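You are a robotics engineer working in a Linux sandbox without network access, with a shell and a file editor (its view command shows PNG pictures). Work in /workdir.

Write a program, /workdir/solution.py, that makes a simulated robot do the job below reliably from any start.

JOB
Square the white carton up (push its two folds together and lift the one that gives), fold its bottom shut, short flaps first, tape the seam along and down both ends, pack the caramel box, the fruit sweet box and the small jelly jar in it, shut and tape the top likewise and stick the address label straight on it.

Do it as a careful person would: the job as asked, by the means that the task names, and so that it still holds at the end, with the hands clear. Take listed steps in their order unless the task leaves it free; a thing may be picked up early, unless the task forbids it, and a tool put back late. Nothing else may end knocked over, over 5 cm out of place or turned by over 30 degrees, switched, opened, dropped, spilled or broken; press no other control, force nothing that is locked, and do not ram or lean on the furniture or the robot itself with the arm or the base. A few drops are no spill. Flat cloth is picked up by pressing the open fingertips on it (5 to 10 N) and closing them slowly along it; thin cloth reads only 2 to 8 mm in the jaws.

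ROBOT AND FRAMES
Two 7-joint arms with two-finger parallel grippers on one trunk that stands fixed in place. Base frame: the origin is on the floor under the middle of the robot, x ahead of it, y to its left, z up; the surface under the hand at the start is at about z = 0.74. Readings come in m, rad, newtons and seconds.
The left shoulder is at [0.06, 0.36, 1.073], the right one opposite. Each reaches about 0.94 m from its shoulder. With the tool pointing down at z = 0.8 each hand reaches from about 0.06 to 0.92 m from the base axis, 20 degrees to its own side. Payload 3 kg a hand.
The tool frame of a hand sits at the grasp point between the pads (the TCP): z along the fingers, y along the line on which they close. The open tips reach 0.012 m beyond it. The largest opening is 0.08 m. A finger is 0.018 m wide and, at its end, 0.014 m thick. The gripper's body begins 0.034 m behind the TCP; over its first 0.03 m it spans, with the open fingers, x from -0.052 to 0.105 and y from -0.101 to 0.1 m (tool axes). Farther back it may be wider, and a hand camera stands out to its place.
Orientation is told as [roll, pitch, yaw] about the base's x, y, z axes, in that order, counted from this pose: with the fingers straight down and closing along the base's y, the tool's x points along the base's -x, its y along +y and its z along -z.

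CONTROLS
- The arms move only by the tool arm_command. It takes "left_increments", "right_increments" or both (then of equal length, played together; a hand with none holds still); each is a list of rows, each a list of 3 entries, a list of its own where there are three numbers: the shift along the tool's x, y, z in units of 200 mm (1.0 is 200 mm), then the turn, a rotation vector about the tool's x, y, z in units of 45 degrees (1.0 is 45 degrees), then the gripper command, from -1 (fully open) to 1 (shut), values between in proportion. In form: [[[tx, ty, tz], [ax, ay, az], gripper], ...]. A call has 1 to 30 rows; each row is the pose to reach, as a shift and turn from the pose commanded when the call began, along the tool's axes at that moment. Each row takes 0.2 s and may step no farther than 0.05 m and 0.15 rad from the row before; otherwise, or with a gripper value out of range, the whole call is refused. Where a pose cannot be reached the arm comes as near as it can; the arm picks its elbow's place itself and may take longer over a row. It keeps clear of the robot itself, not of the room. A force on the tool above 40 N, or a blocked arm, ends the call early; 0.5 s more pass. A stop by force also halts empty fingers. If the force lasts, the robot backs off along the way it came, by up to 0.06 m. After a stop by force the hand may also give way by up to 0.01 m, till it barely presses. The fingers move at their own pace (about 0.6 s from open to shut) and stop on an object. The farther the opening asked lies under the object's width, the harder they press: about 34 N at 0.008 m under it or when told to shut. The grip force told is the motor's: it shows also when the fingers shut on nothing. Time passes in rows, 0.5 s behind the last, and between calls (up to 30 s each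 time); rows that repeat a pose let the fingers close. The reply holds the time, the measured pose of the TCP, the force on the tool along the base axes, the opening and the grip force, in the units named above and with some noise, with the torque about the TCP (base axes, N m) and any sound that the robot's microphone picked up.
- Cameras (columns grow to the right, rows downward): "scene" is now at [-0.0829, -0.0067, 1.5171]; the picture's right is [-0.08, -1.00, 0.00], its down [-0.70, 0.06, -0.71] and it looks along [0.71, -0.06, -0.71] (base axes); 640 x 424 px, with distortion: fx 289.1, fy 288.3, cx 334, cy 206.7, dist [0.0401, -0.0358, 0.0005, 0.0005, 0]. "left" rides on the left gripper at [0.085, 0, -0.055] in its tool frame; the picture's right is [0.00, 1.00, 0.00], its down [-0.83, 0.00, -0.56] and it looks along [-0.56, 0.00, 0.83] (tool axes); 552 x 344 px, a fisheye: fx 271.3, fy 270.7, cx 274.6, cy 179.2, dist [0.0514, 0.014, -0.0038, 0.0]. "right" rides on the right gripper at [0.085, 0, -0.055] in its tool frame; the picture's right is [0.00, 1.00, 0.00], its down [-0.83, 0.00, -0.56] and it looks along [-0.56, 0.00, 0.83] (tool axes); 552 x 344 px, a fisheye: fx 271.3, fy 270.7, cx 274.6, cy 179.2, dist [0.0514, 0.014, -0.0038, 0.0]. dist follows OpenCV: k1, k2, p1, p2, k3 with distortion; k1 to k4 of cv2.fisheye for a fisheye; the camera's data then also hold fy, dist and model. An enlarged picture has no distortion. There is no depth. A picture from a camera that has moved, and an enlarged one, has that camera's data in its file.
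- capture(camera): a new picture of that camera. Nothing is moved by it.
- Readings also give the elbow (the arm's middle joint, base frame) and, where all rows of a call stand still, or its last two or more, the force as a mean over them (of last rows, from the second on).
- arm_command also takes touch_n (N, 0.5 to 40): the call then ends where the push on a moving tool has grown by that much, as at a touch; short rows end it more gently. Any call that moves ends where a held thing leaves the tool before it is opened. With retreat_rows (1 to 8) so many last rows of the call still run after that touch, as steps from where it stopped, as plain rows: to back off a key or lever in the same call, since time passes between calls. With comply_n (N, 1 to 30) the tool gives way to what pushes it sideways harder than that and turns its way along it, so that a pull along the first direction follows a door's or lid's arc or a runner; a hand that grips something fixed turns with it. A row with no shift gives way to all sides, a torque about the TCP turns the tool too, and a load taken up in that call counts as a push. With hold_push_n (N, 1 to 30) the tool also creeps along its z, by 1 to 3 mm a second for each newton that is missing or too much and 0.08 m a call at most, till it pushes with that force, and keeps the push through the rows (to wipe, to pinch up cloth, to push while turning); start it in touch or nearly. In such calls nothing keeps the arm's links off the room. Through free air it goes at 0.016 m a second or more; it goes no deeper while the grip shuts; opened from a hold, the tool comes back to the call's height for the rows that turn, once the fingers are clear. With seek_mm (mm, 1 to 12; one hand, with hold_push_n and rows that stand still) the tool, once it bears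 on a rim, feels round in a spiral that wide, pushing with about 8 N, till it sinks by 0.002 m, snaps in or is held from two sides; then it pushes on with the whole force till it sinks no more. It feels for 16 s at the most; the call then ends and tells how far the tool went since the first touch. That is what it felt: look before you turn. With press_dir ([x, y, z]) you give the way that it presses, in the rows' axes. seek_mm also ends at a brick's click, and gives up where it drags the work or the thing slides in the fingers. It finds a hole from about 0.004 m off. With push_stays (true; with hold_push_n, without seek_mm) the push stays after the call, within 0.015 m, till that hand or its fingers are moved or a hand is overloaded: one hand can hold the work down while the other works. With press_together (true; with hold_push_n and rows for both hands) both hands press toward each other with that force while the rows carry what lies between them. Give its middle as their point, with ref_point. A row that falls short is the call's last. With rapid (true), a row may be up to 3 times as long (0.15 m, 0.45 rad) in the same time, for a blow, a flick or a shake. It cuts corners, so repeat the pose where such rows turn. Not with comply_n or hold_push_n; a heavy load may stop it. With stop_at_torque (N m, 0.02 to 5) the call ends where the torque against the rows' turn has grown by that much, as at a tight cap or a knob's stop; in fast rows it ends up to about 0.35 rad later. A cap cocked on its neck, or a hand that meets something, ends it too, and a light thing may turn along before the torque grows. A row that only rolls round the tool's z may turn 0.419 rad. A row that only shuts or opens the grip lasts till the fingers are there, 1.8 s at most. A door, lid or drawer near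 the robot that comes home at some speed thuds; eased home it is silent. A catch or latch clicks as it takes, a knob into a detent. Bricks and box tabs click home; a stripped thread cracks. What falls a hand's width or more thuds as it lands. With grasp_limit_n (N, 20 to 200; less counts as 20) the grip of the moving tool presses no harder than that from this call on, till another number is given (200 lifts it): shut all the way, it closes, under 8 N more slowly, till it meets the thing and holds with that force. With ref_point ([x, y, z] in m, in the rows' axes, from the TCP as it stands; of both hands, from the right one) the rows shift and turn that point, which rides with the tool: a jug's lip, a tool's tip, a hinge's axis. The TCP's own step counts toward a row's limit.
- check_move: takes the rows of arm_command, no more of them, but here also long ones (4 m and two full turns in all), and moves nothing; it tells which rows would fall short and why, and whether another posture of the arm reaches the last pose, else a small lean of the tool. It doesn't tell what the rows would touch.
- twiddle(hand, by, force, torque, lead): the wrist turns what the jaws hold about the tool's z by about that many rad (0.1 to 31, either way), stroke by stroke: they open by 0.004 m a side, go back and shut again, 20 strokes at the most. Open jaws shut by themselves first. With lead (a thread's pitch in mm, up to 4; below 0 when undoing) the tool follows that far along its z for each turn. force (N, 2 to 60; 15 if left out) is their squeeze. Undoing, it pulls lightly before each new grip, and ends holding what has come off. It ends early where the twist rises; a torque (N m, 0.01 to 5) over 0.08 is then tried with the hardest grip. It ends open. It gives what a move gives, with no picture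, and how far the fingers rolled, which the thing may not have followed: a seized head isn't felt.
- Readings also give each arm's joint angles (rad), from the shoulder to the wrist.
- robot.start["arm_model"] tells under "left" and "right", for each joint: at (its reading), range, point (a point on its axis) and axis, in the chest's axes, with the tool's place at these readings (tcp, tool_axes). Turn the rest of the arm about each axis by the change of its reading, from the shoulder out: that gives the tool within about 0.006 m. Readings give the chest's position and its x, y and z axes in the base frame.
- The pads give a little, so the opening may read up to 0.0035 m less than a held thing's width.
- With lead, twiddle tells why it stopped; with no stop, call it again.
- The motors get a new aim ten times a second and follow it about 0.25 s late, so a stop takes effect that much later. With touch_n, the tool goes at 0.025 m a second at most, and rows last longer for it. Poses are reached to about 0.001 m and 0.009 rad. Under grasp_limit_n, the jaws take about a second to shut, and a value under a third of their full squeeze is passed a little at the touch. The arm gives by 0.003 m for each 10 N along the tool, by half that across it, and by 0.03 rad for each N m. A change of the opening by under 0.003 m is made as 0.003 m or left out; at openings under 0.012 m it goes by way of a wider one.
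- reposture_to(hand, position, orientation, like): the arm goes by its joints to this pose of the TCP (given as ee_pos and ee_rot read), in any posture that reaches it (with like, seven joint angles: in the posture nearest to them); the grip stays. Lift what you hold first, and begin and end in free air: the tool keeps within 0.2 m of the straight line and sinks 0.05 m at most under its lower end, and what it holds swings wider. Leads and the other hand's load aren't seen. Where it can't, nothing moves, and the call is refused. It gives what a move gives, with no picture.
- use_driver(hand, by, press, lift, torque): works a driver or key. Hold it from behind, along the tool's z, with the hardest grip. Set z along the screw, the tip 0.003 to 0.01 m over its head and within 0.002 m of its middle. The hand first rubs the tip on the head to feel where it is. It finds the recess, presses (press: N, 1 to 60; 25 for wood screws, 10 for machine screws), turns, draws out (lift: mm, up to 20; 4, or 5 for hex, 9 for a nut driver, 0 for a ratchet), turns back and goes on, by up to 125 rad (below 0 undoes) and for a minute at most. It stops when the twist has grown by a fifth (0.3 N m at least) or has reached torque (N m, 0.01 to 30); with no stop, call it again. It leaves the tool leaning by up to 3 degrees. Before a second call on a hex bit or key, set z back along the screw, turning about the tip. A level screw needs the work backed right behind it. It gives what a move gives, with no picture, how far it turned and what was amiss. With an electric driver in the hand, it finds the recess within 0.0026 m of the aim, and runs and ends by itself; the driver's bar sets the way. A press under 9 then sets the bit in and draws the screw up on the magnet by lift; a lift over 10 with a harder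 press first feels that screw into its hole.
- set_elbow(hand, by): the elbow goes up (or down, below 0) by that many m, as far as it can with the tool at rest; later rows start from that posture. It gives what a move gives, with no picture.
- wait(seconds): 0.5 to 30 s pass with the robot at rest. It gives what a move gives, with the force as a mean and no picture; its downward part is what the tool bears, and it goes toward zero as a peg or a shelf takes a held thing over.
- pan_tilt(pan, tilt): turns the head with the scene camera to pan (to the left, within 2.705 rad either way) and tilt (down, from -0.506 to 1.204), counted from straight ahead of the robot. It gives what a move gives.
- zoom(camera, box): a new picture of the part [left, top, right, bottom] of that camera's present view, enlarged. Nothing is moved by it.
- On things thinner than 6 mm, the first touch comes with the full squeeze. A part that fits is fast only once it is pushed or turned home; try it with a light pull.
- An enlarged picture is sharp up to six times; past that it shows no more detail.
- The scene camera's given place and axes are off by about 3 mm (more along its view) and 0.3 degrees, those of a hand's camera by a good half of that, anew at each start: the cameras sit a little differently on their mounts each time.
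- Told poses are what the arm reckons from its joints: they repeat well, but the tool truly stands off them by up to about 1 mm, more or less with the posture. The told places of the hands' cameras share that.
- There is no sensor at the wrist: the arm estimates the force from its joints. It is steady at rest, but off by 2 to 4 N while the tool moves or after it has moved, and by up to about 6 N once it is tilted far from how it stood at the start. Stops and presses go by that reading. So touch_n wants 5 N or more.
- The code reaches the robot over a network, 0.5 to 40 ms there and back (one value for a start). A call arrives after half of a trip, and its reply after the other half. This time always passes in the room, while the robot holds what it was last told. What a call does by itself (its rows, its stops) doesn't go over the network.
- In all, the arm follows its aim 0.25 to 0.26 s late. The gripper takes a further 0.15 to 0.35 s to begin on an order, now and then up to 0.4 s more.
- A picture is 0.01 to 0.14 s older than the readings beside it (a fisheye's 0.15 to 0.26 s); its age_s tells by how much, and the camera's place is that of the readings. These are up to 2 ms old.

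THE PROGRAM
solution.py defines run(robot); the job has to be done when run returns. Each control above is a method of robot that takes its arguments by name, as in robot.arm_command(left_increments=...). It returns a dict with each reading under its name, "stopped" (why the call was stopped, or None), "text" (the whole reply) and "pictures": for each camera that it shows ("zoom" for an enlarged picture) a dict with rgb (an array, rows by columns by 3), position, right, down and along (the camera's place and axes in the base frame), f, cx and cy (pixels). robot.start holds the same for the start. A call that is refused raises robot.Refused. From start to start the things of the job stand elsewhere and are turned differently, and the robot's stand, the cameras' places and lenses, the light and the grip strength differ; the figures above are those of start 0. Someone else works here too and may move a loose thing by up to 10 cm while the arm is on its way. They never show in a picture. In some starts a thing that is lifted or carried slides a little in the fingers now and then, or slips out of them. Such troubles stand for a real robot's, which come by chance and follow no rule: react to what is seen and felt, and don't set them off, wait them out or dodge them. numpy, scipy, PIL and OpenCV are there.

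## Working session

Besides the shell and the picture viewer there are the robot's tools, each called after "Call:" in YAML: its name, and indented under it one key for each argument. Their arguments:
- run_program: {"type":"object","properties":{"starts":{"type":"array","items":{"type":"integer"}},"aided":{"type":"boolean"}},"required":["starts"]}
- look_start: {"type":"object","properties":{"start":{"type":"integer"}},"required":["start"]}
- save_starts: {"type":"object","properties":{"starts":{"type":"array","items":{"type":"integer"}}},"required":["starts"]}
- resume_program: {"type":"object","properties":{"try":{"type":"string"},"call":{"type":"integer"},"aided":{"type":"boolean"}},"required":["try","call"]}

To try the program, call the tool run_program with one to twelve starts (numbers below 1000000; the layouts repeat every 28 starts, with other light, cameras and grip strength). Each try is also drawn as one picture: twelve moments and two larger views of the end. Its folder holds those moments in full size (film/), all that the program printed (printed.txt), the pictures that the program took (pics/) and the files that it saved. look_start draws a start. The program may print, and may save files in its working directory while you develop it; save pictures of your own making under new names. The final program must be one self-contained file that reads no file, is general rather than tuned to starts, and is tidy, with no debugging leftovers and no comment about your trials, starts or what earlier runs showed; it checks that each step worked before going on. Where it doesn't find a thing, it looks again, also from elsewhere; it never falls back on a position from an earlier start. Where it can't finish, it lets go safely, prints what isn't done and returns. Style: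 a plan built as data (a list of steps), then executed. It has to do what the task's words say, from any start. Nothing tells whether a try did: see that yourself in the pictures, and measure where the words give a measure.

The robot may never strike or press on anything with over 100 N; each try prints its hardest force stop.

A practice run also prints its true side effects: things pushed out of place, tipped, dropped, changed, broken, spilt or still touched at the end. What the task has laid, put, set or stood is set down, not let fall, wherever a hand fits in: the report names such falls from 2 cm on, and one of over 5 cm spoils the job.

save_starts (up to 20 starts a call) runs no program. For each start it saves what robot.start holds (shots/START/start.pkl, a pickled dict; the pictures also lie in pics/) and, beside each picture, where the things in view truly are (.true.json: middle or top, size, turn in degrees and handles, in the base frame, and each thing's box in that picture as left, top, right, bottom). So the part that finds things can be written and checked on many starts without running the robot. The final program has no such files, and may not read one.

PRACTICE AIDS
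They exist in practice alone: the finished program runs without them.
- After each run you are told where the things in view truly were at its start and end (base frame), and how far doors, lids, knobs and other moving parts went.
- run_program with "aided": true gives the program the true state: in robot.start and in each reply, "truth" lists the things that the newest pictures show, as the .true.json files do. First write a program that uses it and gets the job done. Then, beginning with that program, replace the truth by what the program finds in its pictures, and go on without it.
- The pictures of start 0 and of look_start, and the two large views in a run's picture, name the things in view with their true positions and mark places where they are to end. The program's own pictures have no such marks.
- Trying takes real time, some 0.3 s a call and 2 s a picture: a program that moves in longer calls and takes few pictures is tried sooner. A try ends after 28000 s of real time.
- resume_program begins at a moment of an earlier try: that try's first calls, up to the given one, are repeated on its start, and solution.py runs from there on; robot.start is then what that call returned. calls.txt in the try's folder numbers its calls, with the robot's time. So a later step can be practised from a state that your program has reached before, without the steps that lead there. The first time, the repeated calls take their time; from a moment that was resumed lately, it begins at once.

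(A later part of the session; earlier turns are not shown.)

```bash
cd /workdir && ls src dev && wc -c src/* && ls runs | tail -20
```

```text
dev:
b_tip.py
base.py
bench.py
bsurvey.py
cases.pkl
cases.py
chk.py
dbg.py
dry.py
dry.sh
dry_stubs.py
e1.py
e_long.py
e_short.py
e_short2.py
ed.py
fake.py
final.sh
g0.py
kin.py
l0.py
last.sh
lay.py
lay2.py
layouts.pkl
lg.sh
mk.sh
mkgun.py
mkhand.py
mkset.py
mont.py
off.py
offl.py
ov.py
set.pkl
src_088
src_092
src_094
src_105
src_old
st.py
summ.py
t_feas.py
t_hyp.py
t_hyp2.py
t_hyp3.py
t_lay.py
t_plan.py
t_push.py
t_see.py
t_tip.py
t_tol.py
tipset.py
top.py
tp.py
v.sh
why.py
x_tip.py

src:
a_geom.py
b_arm.py
c_rig.py
d_view.py
d_wthings.py
e_paths.py
f_job.py
g_steps.py
h_plan.py
  3996 src/a_geom.py
  5156 src/b_arm.py
 14205 src/c_rig.py
 12007 src/d_view.py
  8599 src/d_wthings.py
 15805 src/e_paths.py
 15818 src/f_job.py
 40439 src/g_steps.py
  2488 src/h_plan.py
118513 total
105_start130
105_start131
105_start132
105_start133
105_start134
105_start135
105_start98
106_start136
106_start137
106_start138
106_start139
106_start140
106_start52
106_start55
106_start56
107_start130
107_start141
107_start142
107_start143
107_start98
```

```bash
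cd /workdir && cat dev/mk.sh dev/final.sh dev/dry.sh dev/lg.sh && cat dev/dbg.py
```

```text
#!/bin/bash
# mk.sh LAST [run-prefix step [extra file]] : dev build; resumes before that step of that run
cd /workdir; { cat src/[a-y]*.py dev/dbg.py; echo "_LAST = ${1:-99}"; echo "_LOUD = ${LOUD:-0}"; } > solution.py
if [ -n "$2" ] && [ "$2" != - ]; then python3 - $2 $3 <<'P'
import sys,glob,pickle,base64,zlib
d=glob.glob('runs/%s*'%sys.argv[1])[0]; b=open('%s/state%s.pkl'%(d,sys.argv[2]),'rb').read(); st=pickle.loads(b)
open('solution.py','a').write('_STATE = %r\n'%base64.b64encode(zlib.compress(b)).decode())
print('resume',d[5:],st['n'],'t',st['t'],[l for l in open(d+'/calls.txt').read().split('\n') if l.startswith('%d '%st['n'])])
P
else echo "_STATE = None" >> solution.py; fi
[ -n "$4" ] && cat $4 >> solution.py; python3 -m py_compile solution.py
#!/bin/bash
# final build: src without the dev log lines
cd /workdir; python3 - <<'P'
import glob,re
s=''.join(open(f).read() for f in sorted(glob.glob('src/*.py')))
s=s.replace("    def log(self, *words):\n        pass\n\n","")
s=re.sub(r"(?m)^ *(job|self)\.log\(.*\n","",s)
open('solution.py','w').write(s)
P
python3 -m py_compile solution.py && wc solution.py; grep -n "log(" solution.py | grep -v np.log
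#!/bin/bash
cd /workdir; export OMP_NUM_THREADS=1; echo "$@" | tr ' ' '\n' | xargs -P2 -n1 python3 dev/dry.py 2>&1 | grep -v '^    ' | tail -40 | sort -un | cut -c1-260
#!/bin/bash
# lg.sh RUN STEP [n-th] : the log of one step, shortened
awk -v s="$2" -v k="${3:-1}" '/^== /{on=($2==s && ++n==k)} on' /workdir/runs/$1/log.txt | sed -E 's/ (lb|rb)=[0-9]+//g; s/([^0-9])0\.([0-9])/\1.\2/g; s/\. / /g; s/\.\]/]/g; s/ tilt=\.[0-4]$//' | if [ -n "$S" ]; then sed -E "s/ th=.*//"; else cat; fi | cut -c1-${W:-150}
# ---- dev helpers
import time as _time, os as _os, pickle as _pk, base64 as _b64, traceback as _tb, zlib as _zl
np.set_printoptions(suppress=True, linewidth=250, precision=4)
_TRIES = 4
def truth(rep): return {t['name']: t for t in rep.get('truth', [])}
def ang(T):
    return ' '.join('%s=%.0f' % (''.join(w[0] for w in t['name'].split()[2:4]), t['now']) for t in sorted(T.values(), key=lambda t: t['name'].split()[::-1]) if 'now' in t and 'flap' in t['name'] and abs(t['now']) > 1.5 and abs(t['now'] - 90.3) > 0.6)
def ctrue(T):
    th = 90.0
    for n, f in (('left wall', 0), ('right wall', 0), ('back wall', 1)):
        if 'white carton ' + n in T: th = T['white carton ' + n]['now']; th = 180 - th if f else th
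    e = vec(cos(th), 0, sin(th)); nr = vec(sin(th), 0, -cos(th))
    mid = {'front': -e * 0.085 - Z * 0.00175, 'back': e * 0.085 + Z * 0.00175, 'right': X * 0.12 + nr * 0.00175, 'left': -X * 0.12 - nr * 0.00175}
    M, P = [], []
    for n, t in T.items():
        wd = n.split()
        if n == 'white carton': M.append(mid['front']); P.append(t['centre'])
        elif wd[-1] == 'wall':
            M.append(mid[wd[2]]); P.append(t['centre'])
            M.append({'right': X * 0.12 - e * 0.085, 'back': X * 0.12 + e * 0.085, 'left': -X * 0.12 + e * 0.085}[wd[2]]); P.append(t['pivot'])
        elif wd[-1] == 'flap':
            M.append(mid[wd[2]] + Y * (0.0495 if wd[2] in ('left', 'right') else 0.053) * (1 if wd[3] == 'top' else -1)); P.append(t['pivot'])
    if len(M) < 4: return None
    M, P = np.array(M), np.array(P)
    R = Rotation.align_vectors(P - P.mean(0), M - M.mean(0))[0].as_matrix()
    return P.mean(0) - R @ M.mean(0), R, th
_NAMES = {'tape gun': 'red tape gun', 'label': 'address label', 'jelly jar': 'small jelly jar'}
def true_place(T, n):
    if n in ('flat carton', 'tube'):
        c = ctrue(T)
        return None if c is None else vec(*(c[0] - c[1] @ vec(cos(c[2]), 0, sin(c[2])) * 0.085)[:2], heading(c[1][:, 0]))
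    if n == 'sight':
        c = ctrue(T); return None if c is None else vec(*c[0][:2], heading(c[1][:, 0]))
    t = T.get(_NAMES.get(n, n))
    return None if t is None or n == 'leaflet' else vec(*t['centre'][:2], t['yaw'] + (90 if n == 'label' else 0))
def perr(x, t, n=''):
    return '' if t is None else 'ERR %.0f,%.0f/%.1f' % (*(1000 * (x[:2] - t[:2])), 0 if 'jar' in n else wrap(x[2] - t[2], 180))
class Spy:
    def __init__(s, r, n=0): s.r = r; s.start = r.start; s.Refused = r.Refused; s.T = truth(r.start); s.now = dict(s.T); s.n = n; s.pics = []; s.trace = {}; s.last = r.start; s.tag = ''; s.inhand = {}; s.rest = {}; s.job = namedtuple('J', 'held')({})
    def watch(s):
        for n in ('caramel box', 'fruit sweet box', 'small jelly jar', 'red tape gun', 'address label', 'white carton', 'label feeder'):
            t = s.now.get(n)
            if t is None: continue
            hand = [h for h, (m, _) in s.job.held.items() if _NAMES.get(m, m) == n]
            if hand:
                R = Rotation.from_euler('xyz', s.last[hand[0] + '_ee_rot']).as_matrix() @ DOWN
                loc = 1000 * (np.array(t['centre']) - s.last[hand[0] + '_ee_pos']) @ R
                if n in s.inhand and norm(loc - s.inhand[n]) > (6 if 'tape the' in s.tag else 3): print('  !SLIP #%d' % s.n, n, s.inhand[n].round(), loc.round(), t['yaw'], t.get('tilt')); s.inhand[n] = loc
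                s.inhand.setdefault(n, loc); s.rest.pop(n, None)
            else:
                s.inhand.pop(n, None)
                busy = (n == 'white carton' and 'carton' in s.tag) or ('label' in n and 'label' in s.tag)
                if n in s.rest and norm(s.rest[n] - t['centre']) > 0.02 and not busy and abs(t['centre'][2] - s.rest[n][2] - 0.1) > 0.03: print('  !MOVED #%d' % s.n, n, s.rest[n], t['centre'], t['yaw'], t.get('tilt'))
                s.rest[n] = np.array(t['centre'])
    def closest(s):
        q = [np.array(s.last[h + '_joint angles']) for h in HANDS]
        (a, ra), (b, rb) = (body(h, x[None], finger_balls(s.last[h + '_grip_width'])) for h, x in zip(HANDS, q))
        d = norm(a[0][:, None] - b[0][None]) - ra[:, None] - rb
        return [(*map(int, np.unravel_index(k, d.shape)), round(1000 * d.flat[k])) for k in np.argsort(d, None)[:3]], q[0].round(3).tolist(), q[1].round(3).tolist()
    def __getattr__(s, n):
        def f(**kw):
            try: rep = getattr(s.r, n)(**kw)
            except s.r.Refused as e: print('  REFUSED', n, str(e)[:200]); raise
            s.n += 1
            if truth(rep): s.now = truth(rep)
            if truth(rep) and 'left_ee_pos' in rep: s.last = rep
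            if truth(rep): s.watch()
            s.T.update(s.now)
            if 'time' in rep and 'left_joint angles' in rep: s.last = rep; s.trace[s.n] = {k: v for k, v in rep.items() if k.startswith(('left_', 'right_', 'time'))}
            if n in ('capture', 'zoom'):
                p = dict(list(rep['pictures'].values())[0]); p['rgb'] = cv2.imencode('.jpg', np.asarray(p['rgb'])[..., ::-1], [1, 97, 7, 0x111111])[1]
                s.pics.append(dict(pic=p, cam=kw['camera'], n=s.n, tag=s.tag, T=dict(s.T), q=[s.last[h + '_joint angles'] for h in HANDS], op=[s.last[h + '_grip_width'] for h in HANDS], rep={k: v for k, v in s.last.items() if 'ee_' in k}))
            if rep.get('stopped') and 'as much as was asked' not in rep['stopped']: print('  STOP #%d' % s.n, rep['stopped'][:160])
            if n == 'arm_command':
                note = ' '.join(l for l in rep['text'].split('\n') if l and not any(l.startswith(k) for k in ('time', 'left_', 'right_', 'chest', 'head pan')))
                if any(k in note for k in ('short', 'reach', 'limit', 'clear', 'blocked', 'left the', 'slid', 'slip')) and not rep.get('stopped'): print('  NOTE #%d' % s.n, note[:170], s.closest())
                s.note = note
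            if 'heard: ' in rep['text']: print('  SOUND #%d' % s.n, rep['text'].split('heard: ')[1].split('\n')[0])
            if n == 'reposture_to':
                d = np.abs(np.array(rep[kw['hand'] + '_joint angles']) - kw['like']).max()
                if d > 0.25: print('  reposture off by %.2f' % d)
            return rep
        return f
def _freeze(o):
    if isinstance(o, (Box, Pose, Carton)): return ('@', type(o).__name__, _freeze({k: v for k, v in o.__dict__.items() if k != 'at'}))
    if isinstance(o, Layout): return ('@L', list(o))
    if isinstance(o, dict): return {k: _freeze(v) for k, v in o.items()}
    if isinstance(o, (list, tuple)): return type(o)(_freeze(v) for v in o)
    return o
def _thaw(o):
    if isinstance(o, tuple) and len(o) == 2 and isinstance(o[0], str) and o[0] == '@L': return Layout(*o[1])
    if isinstance(o, tuple) and len(o) == 3 and isinstance(o[0], str) and o[0] == '@':
        x = object.__new__(globals()[o[1]]); x.__dict__.update(_thaw(o[2]))
        if o[1] == 'Carton': x = Carton(x.place, BOTTOM_UP if x.pose.p[2] > 0.9 else UPRIGHT, x.short, x.long)
        return x
    if isinstance(o, dict): return {k: _thaw(v) for k, v in o.items()}
    if isinstance(o, (list, tuple)): return type(o)(_thaw(v) for v in o)
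    return o
def _log(job, tag, *a):
    rig = job.rig; spy = rig.robot; T = spy.now
    if tag == 'find': print('  find %s %s %.2f %.2f' % (a[0], np.round(a[1], 3), a[2], a[3]), perr(a[1], true_place(spy.T, a[0]), a[0])); return
    if tag == 'bench': return
    c = ctrue(T); C = job.carton.pose.R if job.carton else np.eye(3)
    out = [' #%d' % spy.n, tag, *[np.round(x, 4) if isinstance(x, (float, np.ndarray)) else x for x in a]]
    if tag in ('sight', 'tube', 'confirm'): out = out[:2] + [a[0][:2].round(3), a[0][2:].round(1), '%.2f' % a[1], perr(a[0], true_place(T, tag.replace('confirm', 'sight')))]
    else: out += ['F', (rig.force('left') @ C).round(0), (rig.force('right') @ C).round(0)]
    if c is not None: out += [ang(T), 'th=%.1f c=%s yaw=%.1f tilt=%.1f' % (c[2], c[0].round(3), heading(c[1][:, 0]), np.degrees(np.arccos(min(1, np.abs(c[1][2]).max()))))]
    print(' '.join(' '.join(map(str, out)).split()))
Job.log = _log
Rig.force = lambda s, h: np.array(s.reading[h + '_ft_force'])
def _gunlog(job):
    rig = job.rig; g = rig.pose('right') @ GUN_GRIP.inverse(); T = rig.robot.now
    out = 'rol %s w=%.1f' % ((1000 * (job.carton.pose.inverse().at(*g.at(*GUN_ROLLER)))).round(0), 1000 * rig.width('right'))
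    out += ' G=%.0f' % rig.reading['right_grasp_force']
    out += ' M=%.2f' % (rig.reading['right_torque'] @ job.carton.w)
    if 'red tape gun' in T: out += ' off %s' % (1000 * (g.inverse().at(*T['red tape gun']['centre']) - Z * 0.029)).round(0)
    return out
Job.gunlog = _gunlog
def _labellog(job):
    t = job.rig.robot.now.get('address label')
    return '' if t is None else '%s yaw %.0f tilt %s' % ((1000 * job.rig.pose('right').inverse().at(*t['centre'])).round(0), wrap(t['yaw'] - heading(job.rig.pose('right').R[:, 0]), 180), t.get('tilt'))
Job.labellog = _labellog
Job.goodslog = lambda job: [(n[0], *(1000 * laid(*job.carton.place).inverse().at(*t['centre'])).round().astype(int).tolist(), t.get('tilt')) for n, t in job.rig.robot.now.items() if 'box' in n or 'jar' in n]
Job.tiplog = lambda job, n: job.rig.robot.now.get(_NAMES.get(n, n), {}) and {k: v for k, v in job.rig.robot.now[_NAMES.get(n, n)].items() if k in ('centre', 'yaw', 'tilt')}
Job.stucklog = lambda job: [((1000 * job.carton.pose.inverse().at(*t['centre'])).round(), round(wrap(t['yaw'] - job.carton.place[2], 90), 1), t.get('tilt')) for n, t in job.rig.robot.now.items() if n == 'address label']
def _layoutlog(job):
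    l = job.layout; lying = job.places['flat carton']
    return ' '.join(map(str, [(l.clear - lying).round(2) if l.aside else '', (l.flat - lying).round(2), l.bench.round(2), (l.berth - l.home)[:2].round(2), (l.parking - l.berth).round(2) if l.aside else '']))
Job.layoutlog = _layoutlog
_play = Rig.play
def _play2(rig, paths, aimed=None, **o):
    if not (aimed and o): return _play(rig, paths, aimed, **o)
    P = paths['right']; job = rig.robot.job
    for i in range(0, len(P), 30):
        r = _play(rig, {'right': P[i:i + 30]}, aimed, **o); aimed = P[i:i + 30][-1]
        job.log('rolled', (1000 * job.carton.pose.inverse().at(*(aimed @ GUN_GRIP.inverse()).at(*GUN_ROLLER))).round()[::2], '%.1f' % (Rotation.from_matrix(rig.pose('right').R @ aimed.R.T).as_rotvec(degrees=True) @ job.carton.w), job.gunlog())
        if r: return r
    return False
Rig.play = _play2
def run(robot):
    global print
    import builtins
    logf = open('log.txt', 'w')
    def print(*a):
        line = ' '.join(map(str, a)); logf.write(line + '\n'); logf.flush()
        if _LOUD or line.split()[0] in ('FAILED', 'END', 'GAVE', 'ERROR'): builtins.print(line[:900 if _LOUD or 'ERROR' in line else 130])
    state = _thaw(_pk.loads(_zl.decompress(_b64.b64decode(_STATE)))) if _STATE else None
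    spy = Spy(robot, state['n'] if state else 0); job = spy.job = Job(spy); i = 0
    if state:
        job.__dict__.update(state['job']); job.rig.__dict__.update(state['rig']); names = [p[0] for p in PLAN]; i = names.index(state['next']) if state['next'] in names else state['i']
    t0 = _time.time(); failures = [0] * len(PLAN)
    if state: job.gripped = {h: LOADS[n].width for h, (n, _) in job.held.items()}
    if state and job.bench is None and job.carton: job.bench = job.layout.bench
    try:
        while i < min(len(PLAN), _LAST + 1):
            job.tries = max(failures[i:]); step = PLAN[i]; spy.tag = step.what
            print('== %d %s #%d t=%.0f real %.0f' % (i, step.what, spy.n, job.rig.reading['time'], _time.time() - t0))
            try: step.action(job, *step.arguments)
            except (Failed, robot.Refused) as e:
                print('FAILED %d #%d' % (i, spy.n), e, [f.name for f in _tb.extract_tb(e.__traceback__)][2:5])
                print('  joints', [job.rig.joints(h).round(3).tolist() for h in HANDS])
                failures[i] += 1
                job.back_off()
                if failures[i] >= _TRIES: print('GAVE UP'); job.give_up(); break
                i -= step.back; continue
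            i += 1
            st = dict(n=spy.n, t=spy.last['time'], i=i, next=PLAN[i][0] if i < len(PLAN) else None, job={k: v for k, v in job.__dict__.items() if k not in ('rig', 'failures', 'looks')}, rig={k: job.rig.__dict__[k] for k in ('room', 'load', 'opening')})
            with suppress(Exception):
                if not _os.path.exists('state%d.pkl' % i): _pk.dump(_freeze(st), open('state%d.pkl' % i, 'wb'))
        if 'extra' in globals(): extra(job)
        print('END #%d real %.0f' % (spy.n, _time.time() - t0))
    except Exception: print('ERROR', _tb.format_exc()[-350:])
    _pk.dump(spy.pics, open('pics.pkl', 'wb')); _pk.dump(spy.trace, open('trace.pkl', 'wb'))
```

```bash
cd /workdir && grep -n "^def \|^class \|^[A-Z_]* = " src/g_steps.py | cut -c1-150; sed -n '/^def quarter_turn/,/^def clear_goods/p' src/e_paths.py | head -60
```

```text
3:SETTING_TIME = 20    # seconds for which a crease is held so that it springs back less
4:FIRM = 14    # the downward push, in N, that keeps the lying carton from sliding while it is bent
5:FARTHER = vec(0.012, 0.012, 0)    # a small step away from the right shoulder
12:def footprint(place, x, y):
17:def survey(job):
21:def gun_blocks(place):
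25:def gun_fits(rig, place, margin=0.014, play=0.015):
34:def gun_gap(rig, place, side):
40:def gun_hoists(rig, place, side, play):
47:def gun_landings(rig, place, camera):
51:def gun_lands(rig, place):
57:def places_round(near, reach, yaws=(0,)):
63:def gun_berth(places, suits):
69:def swept(rig, **ways):
76:def rehearse(rig, place):
101:def cheapest(options):
105:def choose_bench(rig, table, berth):
121:def flat_area(place):
125:def flat_places(rig, table, lying):
135:def choose_flat(rig, table, lying, bench):
150:def lay_out(job, aside):
178:def plan_places(job):
189:def stand_up_ways(rig, flat, angle, bench):
195:def lies_free(job, name, place, margin):
201:def free_spots(job, name):
210:def right_goods(job, name):
242:def shift_goods(job, name, suits):
266:def packable(rig, name, place):
272:def clear_goods(job):
281:def slide_carton(job, goal=None):
287:def overbend(job, hand, hand_at):
309:def raise_fold(job, flat, angle):
344:def open_carton(job):
363:def sight_tube(job):
381:def push_back(job, flat, by):
392:def bend_from_above(job, flat, angle):
402:def square_carton(job):
422:def stand_carton_up(job):
451:def fold_short_flaps(job):
467:def fold_long_flaps(job):
480:def slide_gun(job, goal):
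486:def free_gun(job, side, suits):
494:def hoist_gun(job, side):
516:def topple_gun(job):
533:def take_gun(job):
556:def lay_gun(job, near, droop=0.0):
563:def park_gun(job):
570:def hold_down(job, path, force=25):
576:def bear(job, aimed, pose, way, face):
592:def roll(job, aimed, leg, shift):
599:def change_hold(job, ahead):
614:def check_gun(job):
628:def poise_gun(job, weak):
644:def tape_seam(job):
672:def put_gun(job):
677:def shift_parcel(job):
694:def fetch_gun(job):
700:def return_gun(job):
704:def taped(view, carton, line):
710:def check_tape(job):
725:def flip_carton(job):
743:def check_upright(job):
751:def pack(job, name):
777:def take_label(job):
796:def stick_label(job):
811:def press_label(job):
824:def check_label(job):
835:def stand_clear(job):
def quarter_turn(look):
    """The grip on a thing that lies tipped over, before and after the turn that brings its far end uppermost."""
    length, width, height = 2 * look.blocks[0].half
    slant = (50, -X) if length > height else (40, X)
    grip = Pose((length / 2 - 0.011, 0, height / 2 if height == width else height - 0.011), leaning(X, *slant), width + 0.027)
    return grip, Pose(0 * Z, turn(Z, 90 * (width < height < length))) @ Pose((height / 2, 0, length / 2), turn(Y, -90)) @ grip


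def level_grips(look):
    """Grips on the middle of a thing that lies tipped over."""
    _, width, height = 2 * look.blocks[0].half
    return [Pose(Z * (height - min(0.02, width / 2.6, height / 2.6)), leaning(X, lean, camera * X), width + play)
            for play in (0.025, 0.012) for lean in (0, 25, -25) for camera in (1, -1)]


# Where each of the goods goes on the carton's floor, how far it is tilted on the way so that the hand fits in, and its grip.
Berth = namedtuple('Berth', 'place tilt detour grip')
BERTHS = {CARAMEL: Berth((0.028, 0.035, 90), -11, 0, goods_grip(CARAMEL, offset=-0.008)),
          FRUIT: Berth((-0.032, -0.019, -90), 20, -0.008, goods_grip(FRUIT, offset=0.01)),
          JAR: Berth((0.02, -0.05, -90), -9, 0.008, goods_grip(JAR, pitch=-24))}


def packing_path(carton, name, grip):
    place, tilt, detour, _ = BERTHS[name]
    rest = laid(*carton.place) @ Pose((*place[:2], 2 * CARD), turn(Z, place[2]))
    goal = (rest @ grip.jaws(0)).turned(turn(carton.w, tilt), rest.p + carton.u * np.sign(tilt) * GOODS[name][1] / 2)
    entry, aside = goal + carton.u * detour, -0.012 * rest.R[:, 0]
    return [entry + aside + Z * 0.24, entry + aside + Z * 0.17, entry + Z * 0.15, entry + Z * 0.008, goal + Z * 0.007, goal]


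# Ways to pinch the label: the side on which the hand's camera is, and how far the hand is turned in the plane of its pads.
PINCHES = [(side, swivel) for swivel in (0, 30, -30, 50) for side in (1, -1)]


def pinching(slope, style):
    """Tool axes with which the label runs down from the pads at this slope."""
    return axes(vec(cos(slope), 0, -sin(slope)), style[0] * Y) @ turn(Y, style[1])


def pinch_path(label, style):
    """The open fingers go round the free end of the label and lift it; shut, they draw it off the feeder."""
    pinch = label @ Pose((-0.048, 0, 0.077), pinching(35, style), 0.03)
    return [pinch + label.R @ vec(x, 0, z) for x, z in ((-0.06, 0.11), (-0.04, 0.01), (0, 0), (0.004, 0.016), (-0.06, 0.11))]


def label_path(goal, style):
    """Lays the label, far end first, so that its middle comes to lie at the goal."""
    def down(angle):
        return vec(cos(angle), 0, -sin(angle))

    lay = [goal @ Pose(0.055 * X - 0.038 * (down(far) + down(middle)) - 0.029 * down(near), pinching(near, style))
           for far, middle, near in ((53, 48, 35), (25, 48, 45), (0, 40, 52), (0, 20, 58), (0, 4, 62))]
    return [lay[0] + Z * 0.05, *lay, lay[-1] - goal.R @ (0.05 * down(62) + 0.025 * X)]


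def label_paths(carton, style):
    return [label_path(carton.pose @ Pose((0, LABEL_ASIDE, 0), turn(Z, yaw)), style) for yaw in (0, 180)]
```

```bash
cd /workdir && cat src/f_job.py
```

```text
# ---------------------------------------------------------------- finding and handling things

BOTTOM_UP, UPRIGHT = 2 * HIGH + FLAP + CARD / 2, 2 * HIGH + CARD    # heights of the carton

# What can be carried: its width in the jaws, the grip that it bears, the turn after which it looks the same, balls that cover it.
Load = namedtuple('Load', 'width force period balls')
LOADS = {name: Load(width - 0.002, 20, 30 if name == JAR else 180,
                    [(x, 0, height / 2 + 0.008, width / 2 + 0.006) for x in np.linspace(-1, 1, 3) * (length - width) / 2])
         for name, (length, width, height) in GOODS.items()}
LOADS['tape gun'] = Load(0.022, 200, 360, GUN_BALLS)


def carried(balls, grip):
    return [(*grip.inverse().at(*ball[:3]), ball[3]) for ball in balls]


class Job:
    """What is known of the things on the table, and the ways of finding and handling them."""

    def __init__(self, robot):
        self.rig = Rig(robot)
        self.places = {}
        self.looks = {name: [thing] for name, thing in THINGS.items()}
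        self.carton = None
        self.held = {}
        self.gripped = {}
        self.layout = None
        self.bench = None
        self.pinch = None
        self.tries = 0

    def note(self, name, place):
        self.places[name] = vec(*place)
        self.rig.room[name] = placed(self.looks[name][0].blocks, laid(*place))

    def note_tube(self, x, y, yaw, angle):
        self.places['tube'] = vec(x, y, yaw, angle)
        self.rig.room['carton'] = placed([block((-0.135, 0.13 + 2 * WIDE * max(0, cos(angle))), (-0.14, 0.14), (0, 0.18))], laid(x, y, yaw))

    def note_carton(self, **changes):
        self.carton = self.carton.changed(**changes)
        self.rig.room['carton'] = self.carton.blocks()

    def find(self, name, views, area):
        """Looks for a thing within an area of these views; tells whether it is there."""
        under = ('table', 'flat carton') if name in GOODS else ('table',)
        others = [box for n in (*THINGS, 'carton') if n not in (name, *under) for box in self.rig.room.get(n, [])]
        found = [(*match(view, thing, outline, area, others), thing)
                 for view in views for thing in self.looks[name] for outline in thing.outlines]
        score, place, share, thing = max(found, key=lambda entry: entry[0] + 0.5 * entry[2] - entry[3].sure)
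        self.log('find', name, place, score, share)
        if min(score, share) < thing.sure:
            return False
        self.looks[name].sort(key=lambda look: look is not thing)
        self.note(name, place)
        return True

    def log(self, *words):
        pass

    def search(self, *names, closely=False):
        """Looks for things all over the table: with the head, and then or instead closely with the hands."""
        rig = self.rig
        rig.park(*HANDS)
        whole = rig.view('scene')
        if 'table' not in self.places and not self.find('table', [whole], Box((0.88, 0, 0), np.eye(3), (0.2, 0.4, 0))):
            raise Failed('the table is not to be seen')
        table = laid(*self.places['table'])
        for name in names:
            rig.room.pop(name, None)

        def vantages():
            if not closely:
                yield [whole] + [rig.view('scene', [table.at(*p) for p in oblong(0.33, 0.45, 0, -0.07, y)]) for y in (0.25, -0.25)]
            for y in (0.45, 0.15, -0.15, -0.45):
                yield self.look_at(table.at(-0.15, y, 0), [HANDS[y < 0]])

        for views in vantages():
            names = [name for name in names if not self.find(name, views, Box(
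                table.at(0.1 if name == 'leaflet' else -0.1, 0, 0), table.R, (0.16 if name == 'leaflet' else 0.28, 0.68, 0)))]
            if not names:
                return
        raise Failed('the %s is not to be seen' % names[0])

    def find_fallen(self, name):
        """Looks for a thing that has fallen, and sees from close by which way up it lies."""
        for looks, closely in product(FALLEN[name], (False, True)):
            self.looks[name] = list(looks)
            with suppress(Failed):
                self.search(name, closely=closely)
                if name in GOODS:
                    self.looks[name] = sum(FALLEN[name], [])
                if all(self.find(name, self.look_at(laid(*self.places[name]).p, HANDS, name in GOODS), around(self.places[name], 0.22))
                       for _ in range(2)):
                    del self.looks[name][1:]
                    return
        self.looks[name] = [THINGS[name]]
        raise Failed('the %s is not to be seen' % name)

    def look_at(self, target, hands, plumb=False):
        """Views of the target from above, aslant or plumb, by those of the hands that get there, or else by the head."""
        rig, cameras = self.rig, []
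        for hand in sorted(hands, key=lambda hand: norm(rig.pose(hand).p - target)):
            eye = Pose((0.04, 0, 0.225), leaning(X, 34, -X), 0.08) if plumb else Pose((0.139, 0, 0.277), axes(-Z, X), 0.08)
            with suppress(Unreachable):
                rig.approach(hand, [[Pose(target, turn(Z, -SIDE[hand] * a)) @ eye] for a in (140, 110, 170, 80)], dislike=0.15)
                cameras.append(hand)
                if plumb:
                    break
        return [rig.view(camera) for camera in sorted(cameras) or ['scene']]

    def reach_for(self, hand, name, paths, dislike=0.0):
        """Takes the hand to a thing and looks at it from there, till it lies as expected; gives the path that was chosen."""
        for tried in range(4):
            expected = self.places[name]
            index = self.rig.approach(hand, paths(laid(*expected)), [name], dislike)
            if not self.find(name, [self.rig.view(hand)], around(expected, 0.13)):
                self.search(name, closely=tried % 2)
                continue
            swing = wrap(self.places[name][2] - expected[2], 180) * (name != JAR)
            self.note(name, (*self.places[name][:2], expected[2] + swing))
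            if norm(self.places[name][:2] - expected[:2]) < 0.025 and abs(swing) < 8:
                return index, paths(laid(*self.places[name]))[index]
        raise Failed('the %s does not stay where it is' % name)

    def measure(self, views, place, doubt):
        """The share of the carton's outline that the views show near this place, its place in them, and its skew."""
        values, share = fit(views, self.carton.panels, [*place, 0, 0, 0, 0, 0], vec(doubt, doubt, 400 * doubt, 4, 4, 4, 4, 4), 0.008 + 0.8 * doubt)
        self.log('sight' if doubt > 0.01 else 'confirm', values, share)
        return share * (abs(values[3]) < 8), values[:3], values[3]

    def sight(self, hands=HANDS):
        """Measures where the standing carton is, and pushes it back if it has left the place chosen for it."""
        rig = self.rig
        for tried in range(5):
            views = self.look_at(self.carton.at(0, 0, -0.03), hands)
            share, place, skew = found = self.measure(views, self.carton.place, 0.02)
            if share < 0.75:
                share, place, skew = max(found, self.measure(views, hunt(views[0], self.carton.panels, place), 0.02), key=itemgetter(0))
            if share < 0.52:
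                rig.park(*HANDS)
                self.note_carton(place=hunt(rig.view('scene'), self.carton.panels, self.carton.place))
                continue
            self.note_carton(place=place, skew=skew)
            if norm((place - self.bench) / (1, 1, 250)) < 0.025 / (1 + self.tries) + 0.005 * tried or not self.push_carton():
                return views
        raise Failed('the carton does not stand as it should')

    def push_carton(self):
        """Pushes the standing carton toward its place, away from the table's edge first; tells whether a hand could do so."""
        rig, pushed = self.rig, False
        u, w, _ = laid(*self.bench).R.T
        ahead = [(along * ((laid(*self.bench).p - self.carton.pose.p) @ along), along, axis) for along, axis in ((u, X), (w, Y))]
        for shift, along, axis in sorted(ahead, key=lambda option: -option[0][0]):
            goal = vec(*(self.carton.pose.p + shift)[:2], self.bench[2])
            if norm((goal - self.carton.place) / (1, 1, 250)) > 0.006:
                paths = push_paths(self.carton, goal, -np.sign(shift @ along) * axis)
                with suppress(Failed):
                    hand, index = rig.approach_either(paths, ['carton', 'pushed'])
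                    *push, away = paths[index]
                    rig.move(hand, *push, step=0.005, touch_n=12)
                    self.log('pushed', hand, shift)
                    rig.move(hand, rig.pose(hand) + (away.p - push[-1].p))
                    self.note_carton(place=goal)
                    pushed = True
        return pushed

    def confirm(self, views):
        """Makes sure from these views that the carton still stands where it was measured, and gives its place in them."""
        share, place, _ = self.measure(views, self.carton.place, 0.005)
        if share < 0.43 - 0.05 * self.tries or norm(place[:2] - self.carton.place[:2]) > 0.015 + 0.003 * self.tries:
            raise Failed('the carton has moved')
        return place

    def close_in(self, paths):
        """Takes both hands to the carton; gives the path that each of them is to follow."""
        self.sight()
        chosen = self.rig.approach_both(paths(self.carton), ['carton'])
        self.confirm([self.rig.view(camera) for camera in (*HANDS, 'scene')])
        return chosen

    def lower(self, hand, goal, beyond=0.0, force=8):
        """Lowers the hand to the goal or till it touches; tells how far above the goal it ended."""
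        rig = self.rig
        if rig.pose(hand).p[2] < goal.p[2] + 0.024 or not rig.move(hand, goal + Z * 0.02, step=0.005, touch_n=12):
            rig.move(hand, goal - Z * beyond, step=0.0013, touch_n=force)
        return rig.pose(hand).p[2] - goal.p[2]

    def rise(self, hand, by):
        self.rig.move(hand, self.rig.pose(hand) + Z * by)

    def drag(self, hand, path, force):
        """Presses the fingertips on a thing and slides it over the table; it turns only while it slides, so the way may have loops."""
        rig, (_, start, end, away) = self.rig, path
        loops = max(0, round((abs(heading(end.R @ start.R[0])) - 100 * norm(end.p - start.p)) / 4))
        poses = [start, *between([start, end], 0.006, 0.009 if loops else 0.03)]
        rig.move(hand, start + Z * 0.015)
        self.lower(hand, start, 0.012, 6)
        rig.press(hand, [rig.pose(hand)] * 4, -Z, force)
        rig.press(hand, [pose + 0.008 * (turn(Z, a) @ X - X) for pose, a in zip(poses, np.linspace(0, 360 * loops, len(poses)))], -Z, force)
        rig.move(hand, away)

    def slide(self, hand, name, goal, point, force):
        """Drags a thing by this point of it till it lies at the goal."""
        for tried in range(3 * self.tries, 3 * self.tries + 5):
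            _, path = self.reach_for(hand, name, lambda pose: drag_paths(pose, laid(*goal), point), 0.02)
            if norm(path[2].p - path[1].p) < 0.008 + 0.002 * tried and abs(wrap(self.places[name][2] - goal[2])) < 3 + tried:
                return
            self.drag(hand, path, force)
            self.note(name, goal)
        raise Failed('the %s does not slide along' % name)

    def grasp(self, hand, name, over, grip, up, **unusual):
        """Comes down on a thing, shuts the jaws and lifts it; tells whether it came along."""
        rig, (width, force, _, _) = self.rig, LOADS[name]._replace(**unusual)
        rig.move(hand, over)
        if not rig.move(hand, between([over, grip], 0.011)[-6], step=0.005, touch_n=12) and self.lower(hand, grip) < 0.004:
            rig.jaws(hand, 0, grasp_limit_n=force)
            self.log('grasp', rig.width(hand))
            if abs(rig.width(hand) - width) < 0.007:
                lost = rig.move(hand, grip.jaws(0) + Z * 0.01, up.jaws(0), step=0.01)
                if not lost and abs(rig.width(hand) - width) < 0.007:
                    del rig.room[name]
                    self.gripped[hand] = width
                    return True
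        rig.jaws(hand, grip.opening)
        rig.move(hand, up.jaws(grip.opening))
        return False

    def take(self, hand, name, grips, dislike=0.0, skews=(0,)):
        """Picks a thing up with one of these grips; jaws that come down askew turn it as they shut."""
        choices = [(grip, grip.turned(turn(Z, spin + skew), 0).jaws(0.08 if skew else grip.opening))
                   for skew in skews for grip in grips for spin in range(0, 360, LOADS[name].period)]
        for _ in range(4):
            index, (over, grip) = self.reach_for(hand, name, lambda pose: [[above(pose @ g), pose @ g] for _, g in choices], dislike)
            if self.grasp(hand, name, over, grip, over):
                return self.hold(hand, name, choices[index][0])
            self.find_fallen(name)
            if self.looks[name][0] is not THINGS[name]:
                raise Failed('the %s has fallen over' % name)
        raise Failed('the %s cannot be gripped' % name)

    def hold(self, hand, name, grip):
        self.held[hand] = name, grip
        self.rig.load[hand] = carried(LOADS[name].balls, grip)

    def has_lost(self, hand):
        return abs(self.rig.width(hand) - self.gripped[hand]) > 0.01

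    def check_hold(self, hand):
        name, _ = self.held[hand]
        if self.has_lost(hand):
            self.let_go(hand, 0.08)
            self.find_fallen(name)
            raise Failed('the %s has slipped out of the hand' % name)

    def back_off(self):
        """Lifts the hands clear of whatever they are near, takes them aside, and looks for what they have lost."""
        rig = self.rig
        hands = sorted(HANDS, key=lambda hand: -rig.pose(hand).p[2])
        for hand, _ in product(hands, range(6)):
            with suppress(Failed):
                if rig.clearance(hand, rig.joints(hand)[None], ['arm'])[0] < 0.02:
                    rig.move(hand, rig.pose(hand) + Z * 0.05, step=0.005, touch_n=15)
        for hand in hands * 2:
            with suppress(Failed):
                rig.park(hand)
        for hand in list(self.held):
            with suppress(Failed):
                self.check_hold(hand)

    def give_up(self):
        """Sets down what the hands hold, each thing where it was taken from."""
        for hand, (name, _) in list(self.held.items()):
            with suppress(Failed):
                self.put(hand, [self.places[name] + Z * spin for spin in range(0, 360, 90)])
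        self.back_off()

    def let_go(self, hand, opening):
        self.rig.jaws(hand, opening)
        self.rig.load[hand] = []
        del self.held[hand]

    def put(self, hand, places, dislike=0.02, droop=0.0):
        """Sets what the hand holds, which may hang lower by so much, down at one of these places on the table."""
        name, grip = self.held[hand]
        paths = [[above(goal) + Z * droop, goal + Z * 0.012] for place in places for goal in [laid(*place) @ grip.jaws(0)]]
        index = self.rig.approach(hand, paths, dislike=dislike)
        over, near = paths[index]
        self.check_hold(hand)
        self.rig.move(hand, near + Z * 0.003, step=0.005, touch_n=15)
        if self.has_lost(hand) or self.lower(hand, near - Z * 0.012, 0.001) > 0.04 + droop:
            self.rig.move(hand, over)
            raise Failed('the %s has not come down on the table as it should' % name)
        self.let_go(hand, grip.opening)
        self.note(name, places[index])
        self.rig.move(hand, over.jaws(grip.opening))


def around(place, reach):
    return Box((*place[:2], 0), np.eye(3), (reach, reach, 0))


def above(grip):
    """Where a hand waits before it goes to this grip."""
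    return grip + unit(Z - grip.R[:, 2]) * 0.1
```

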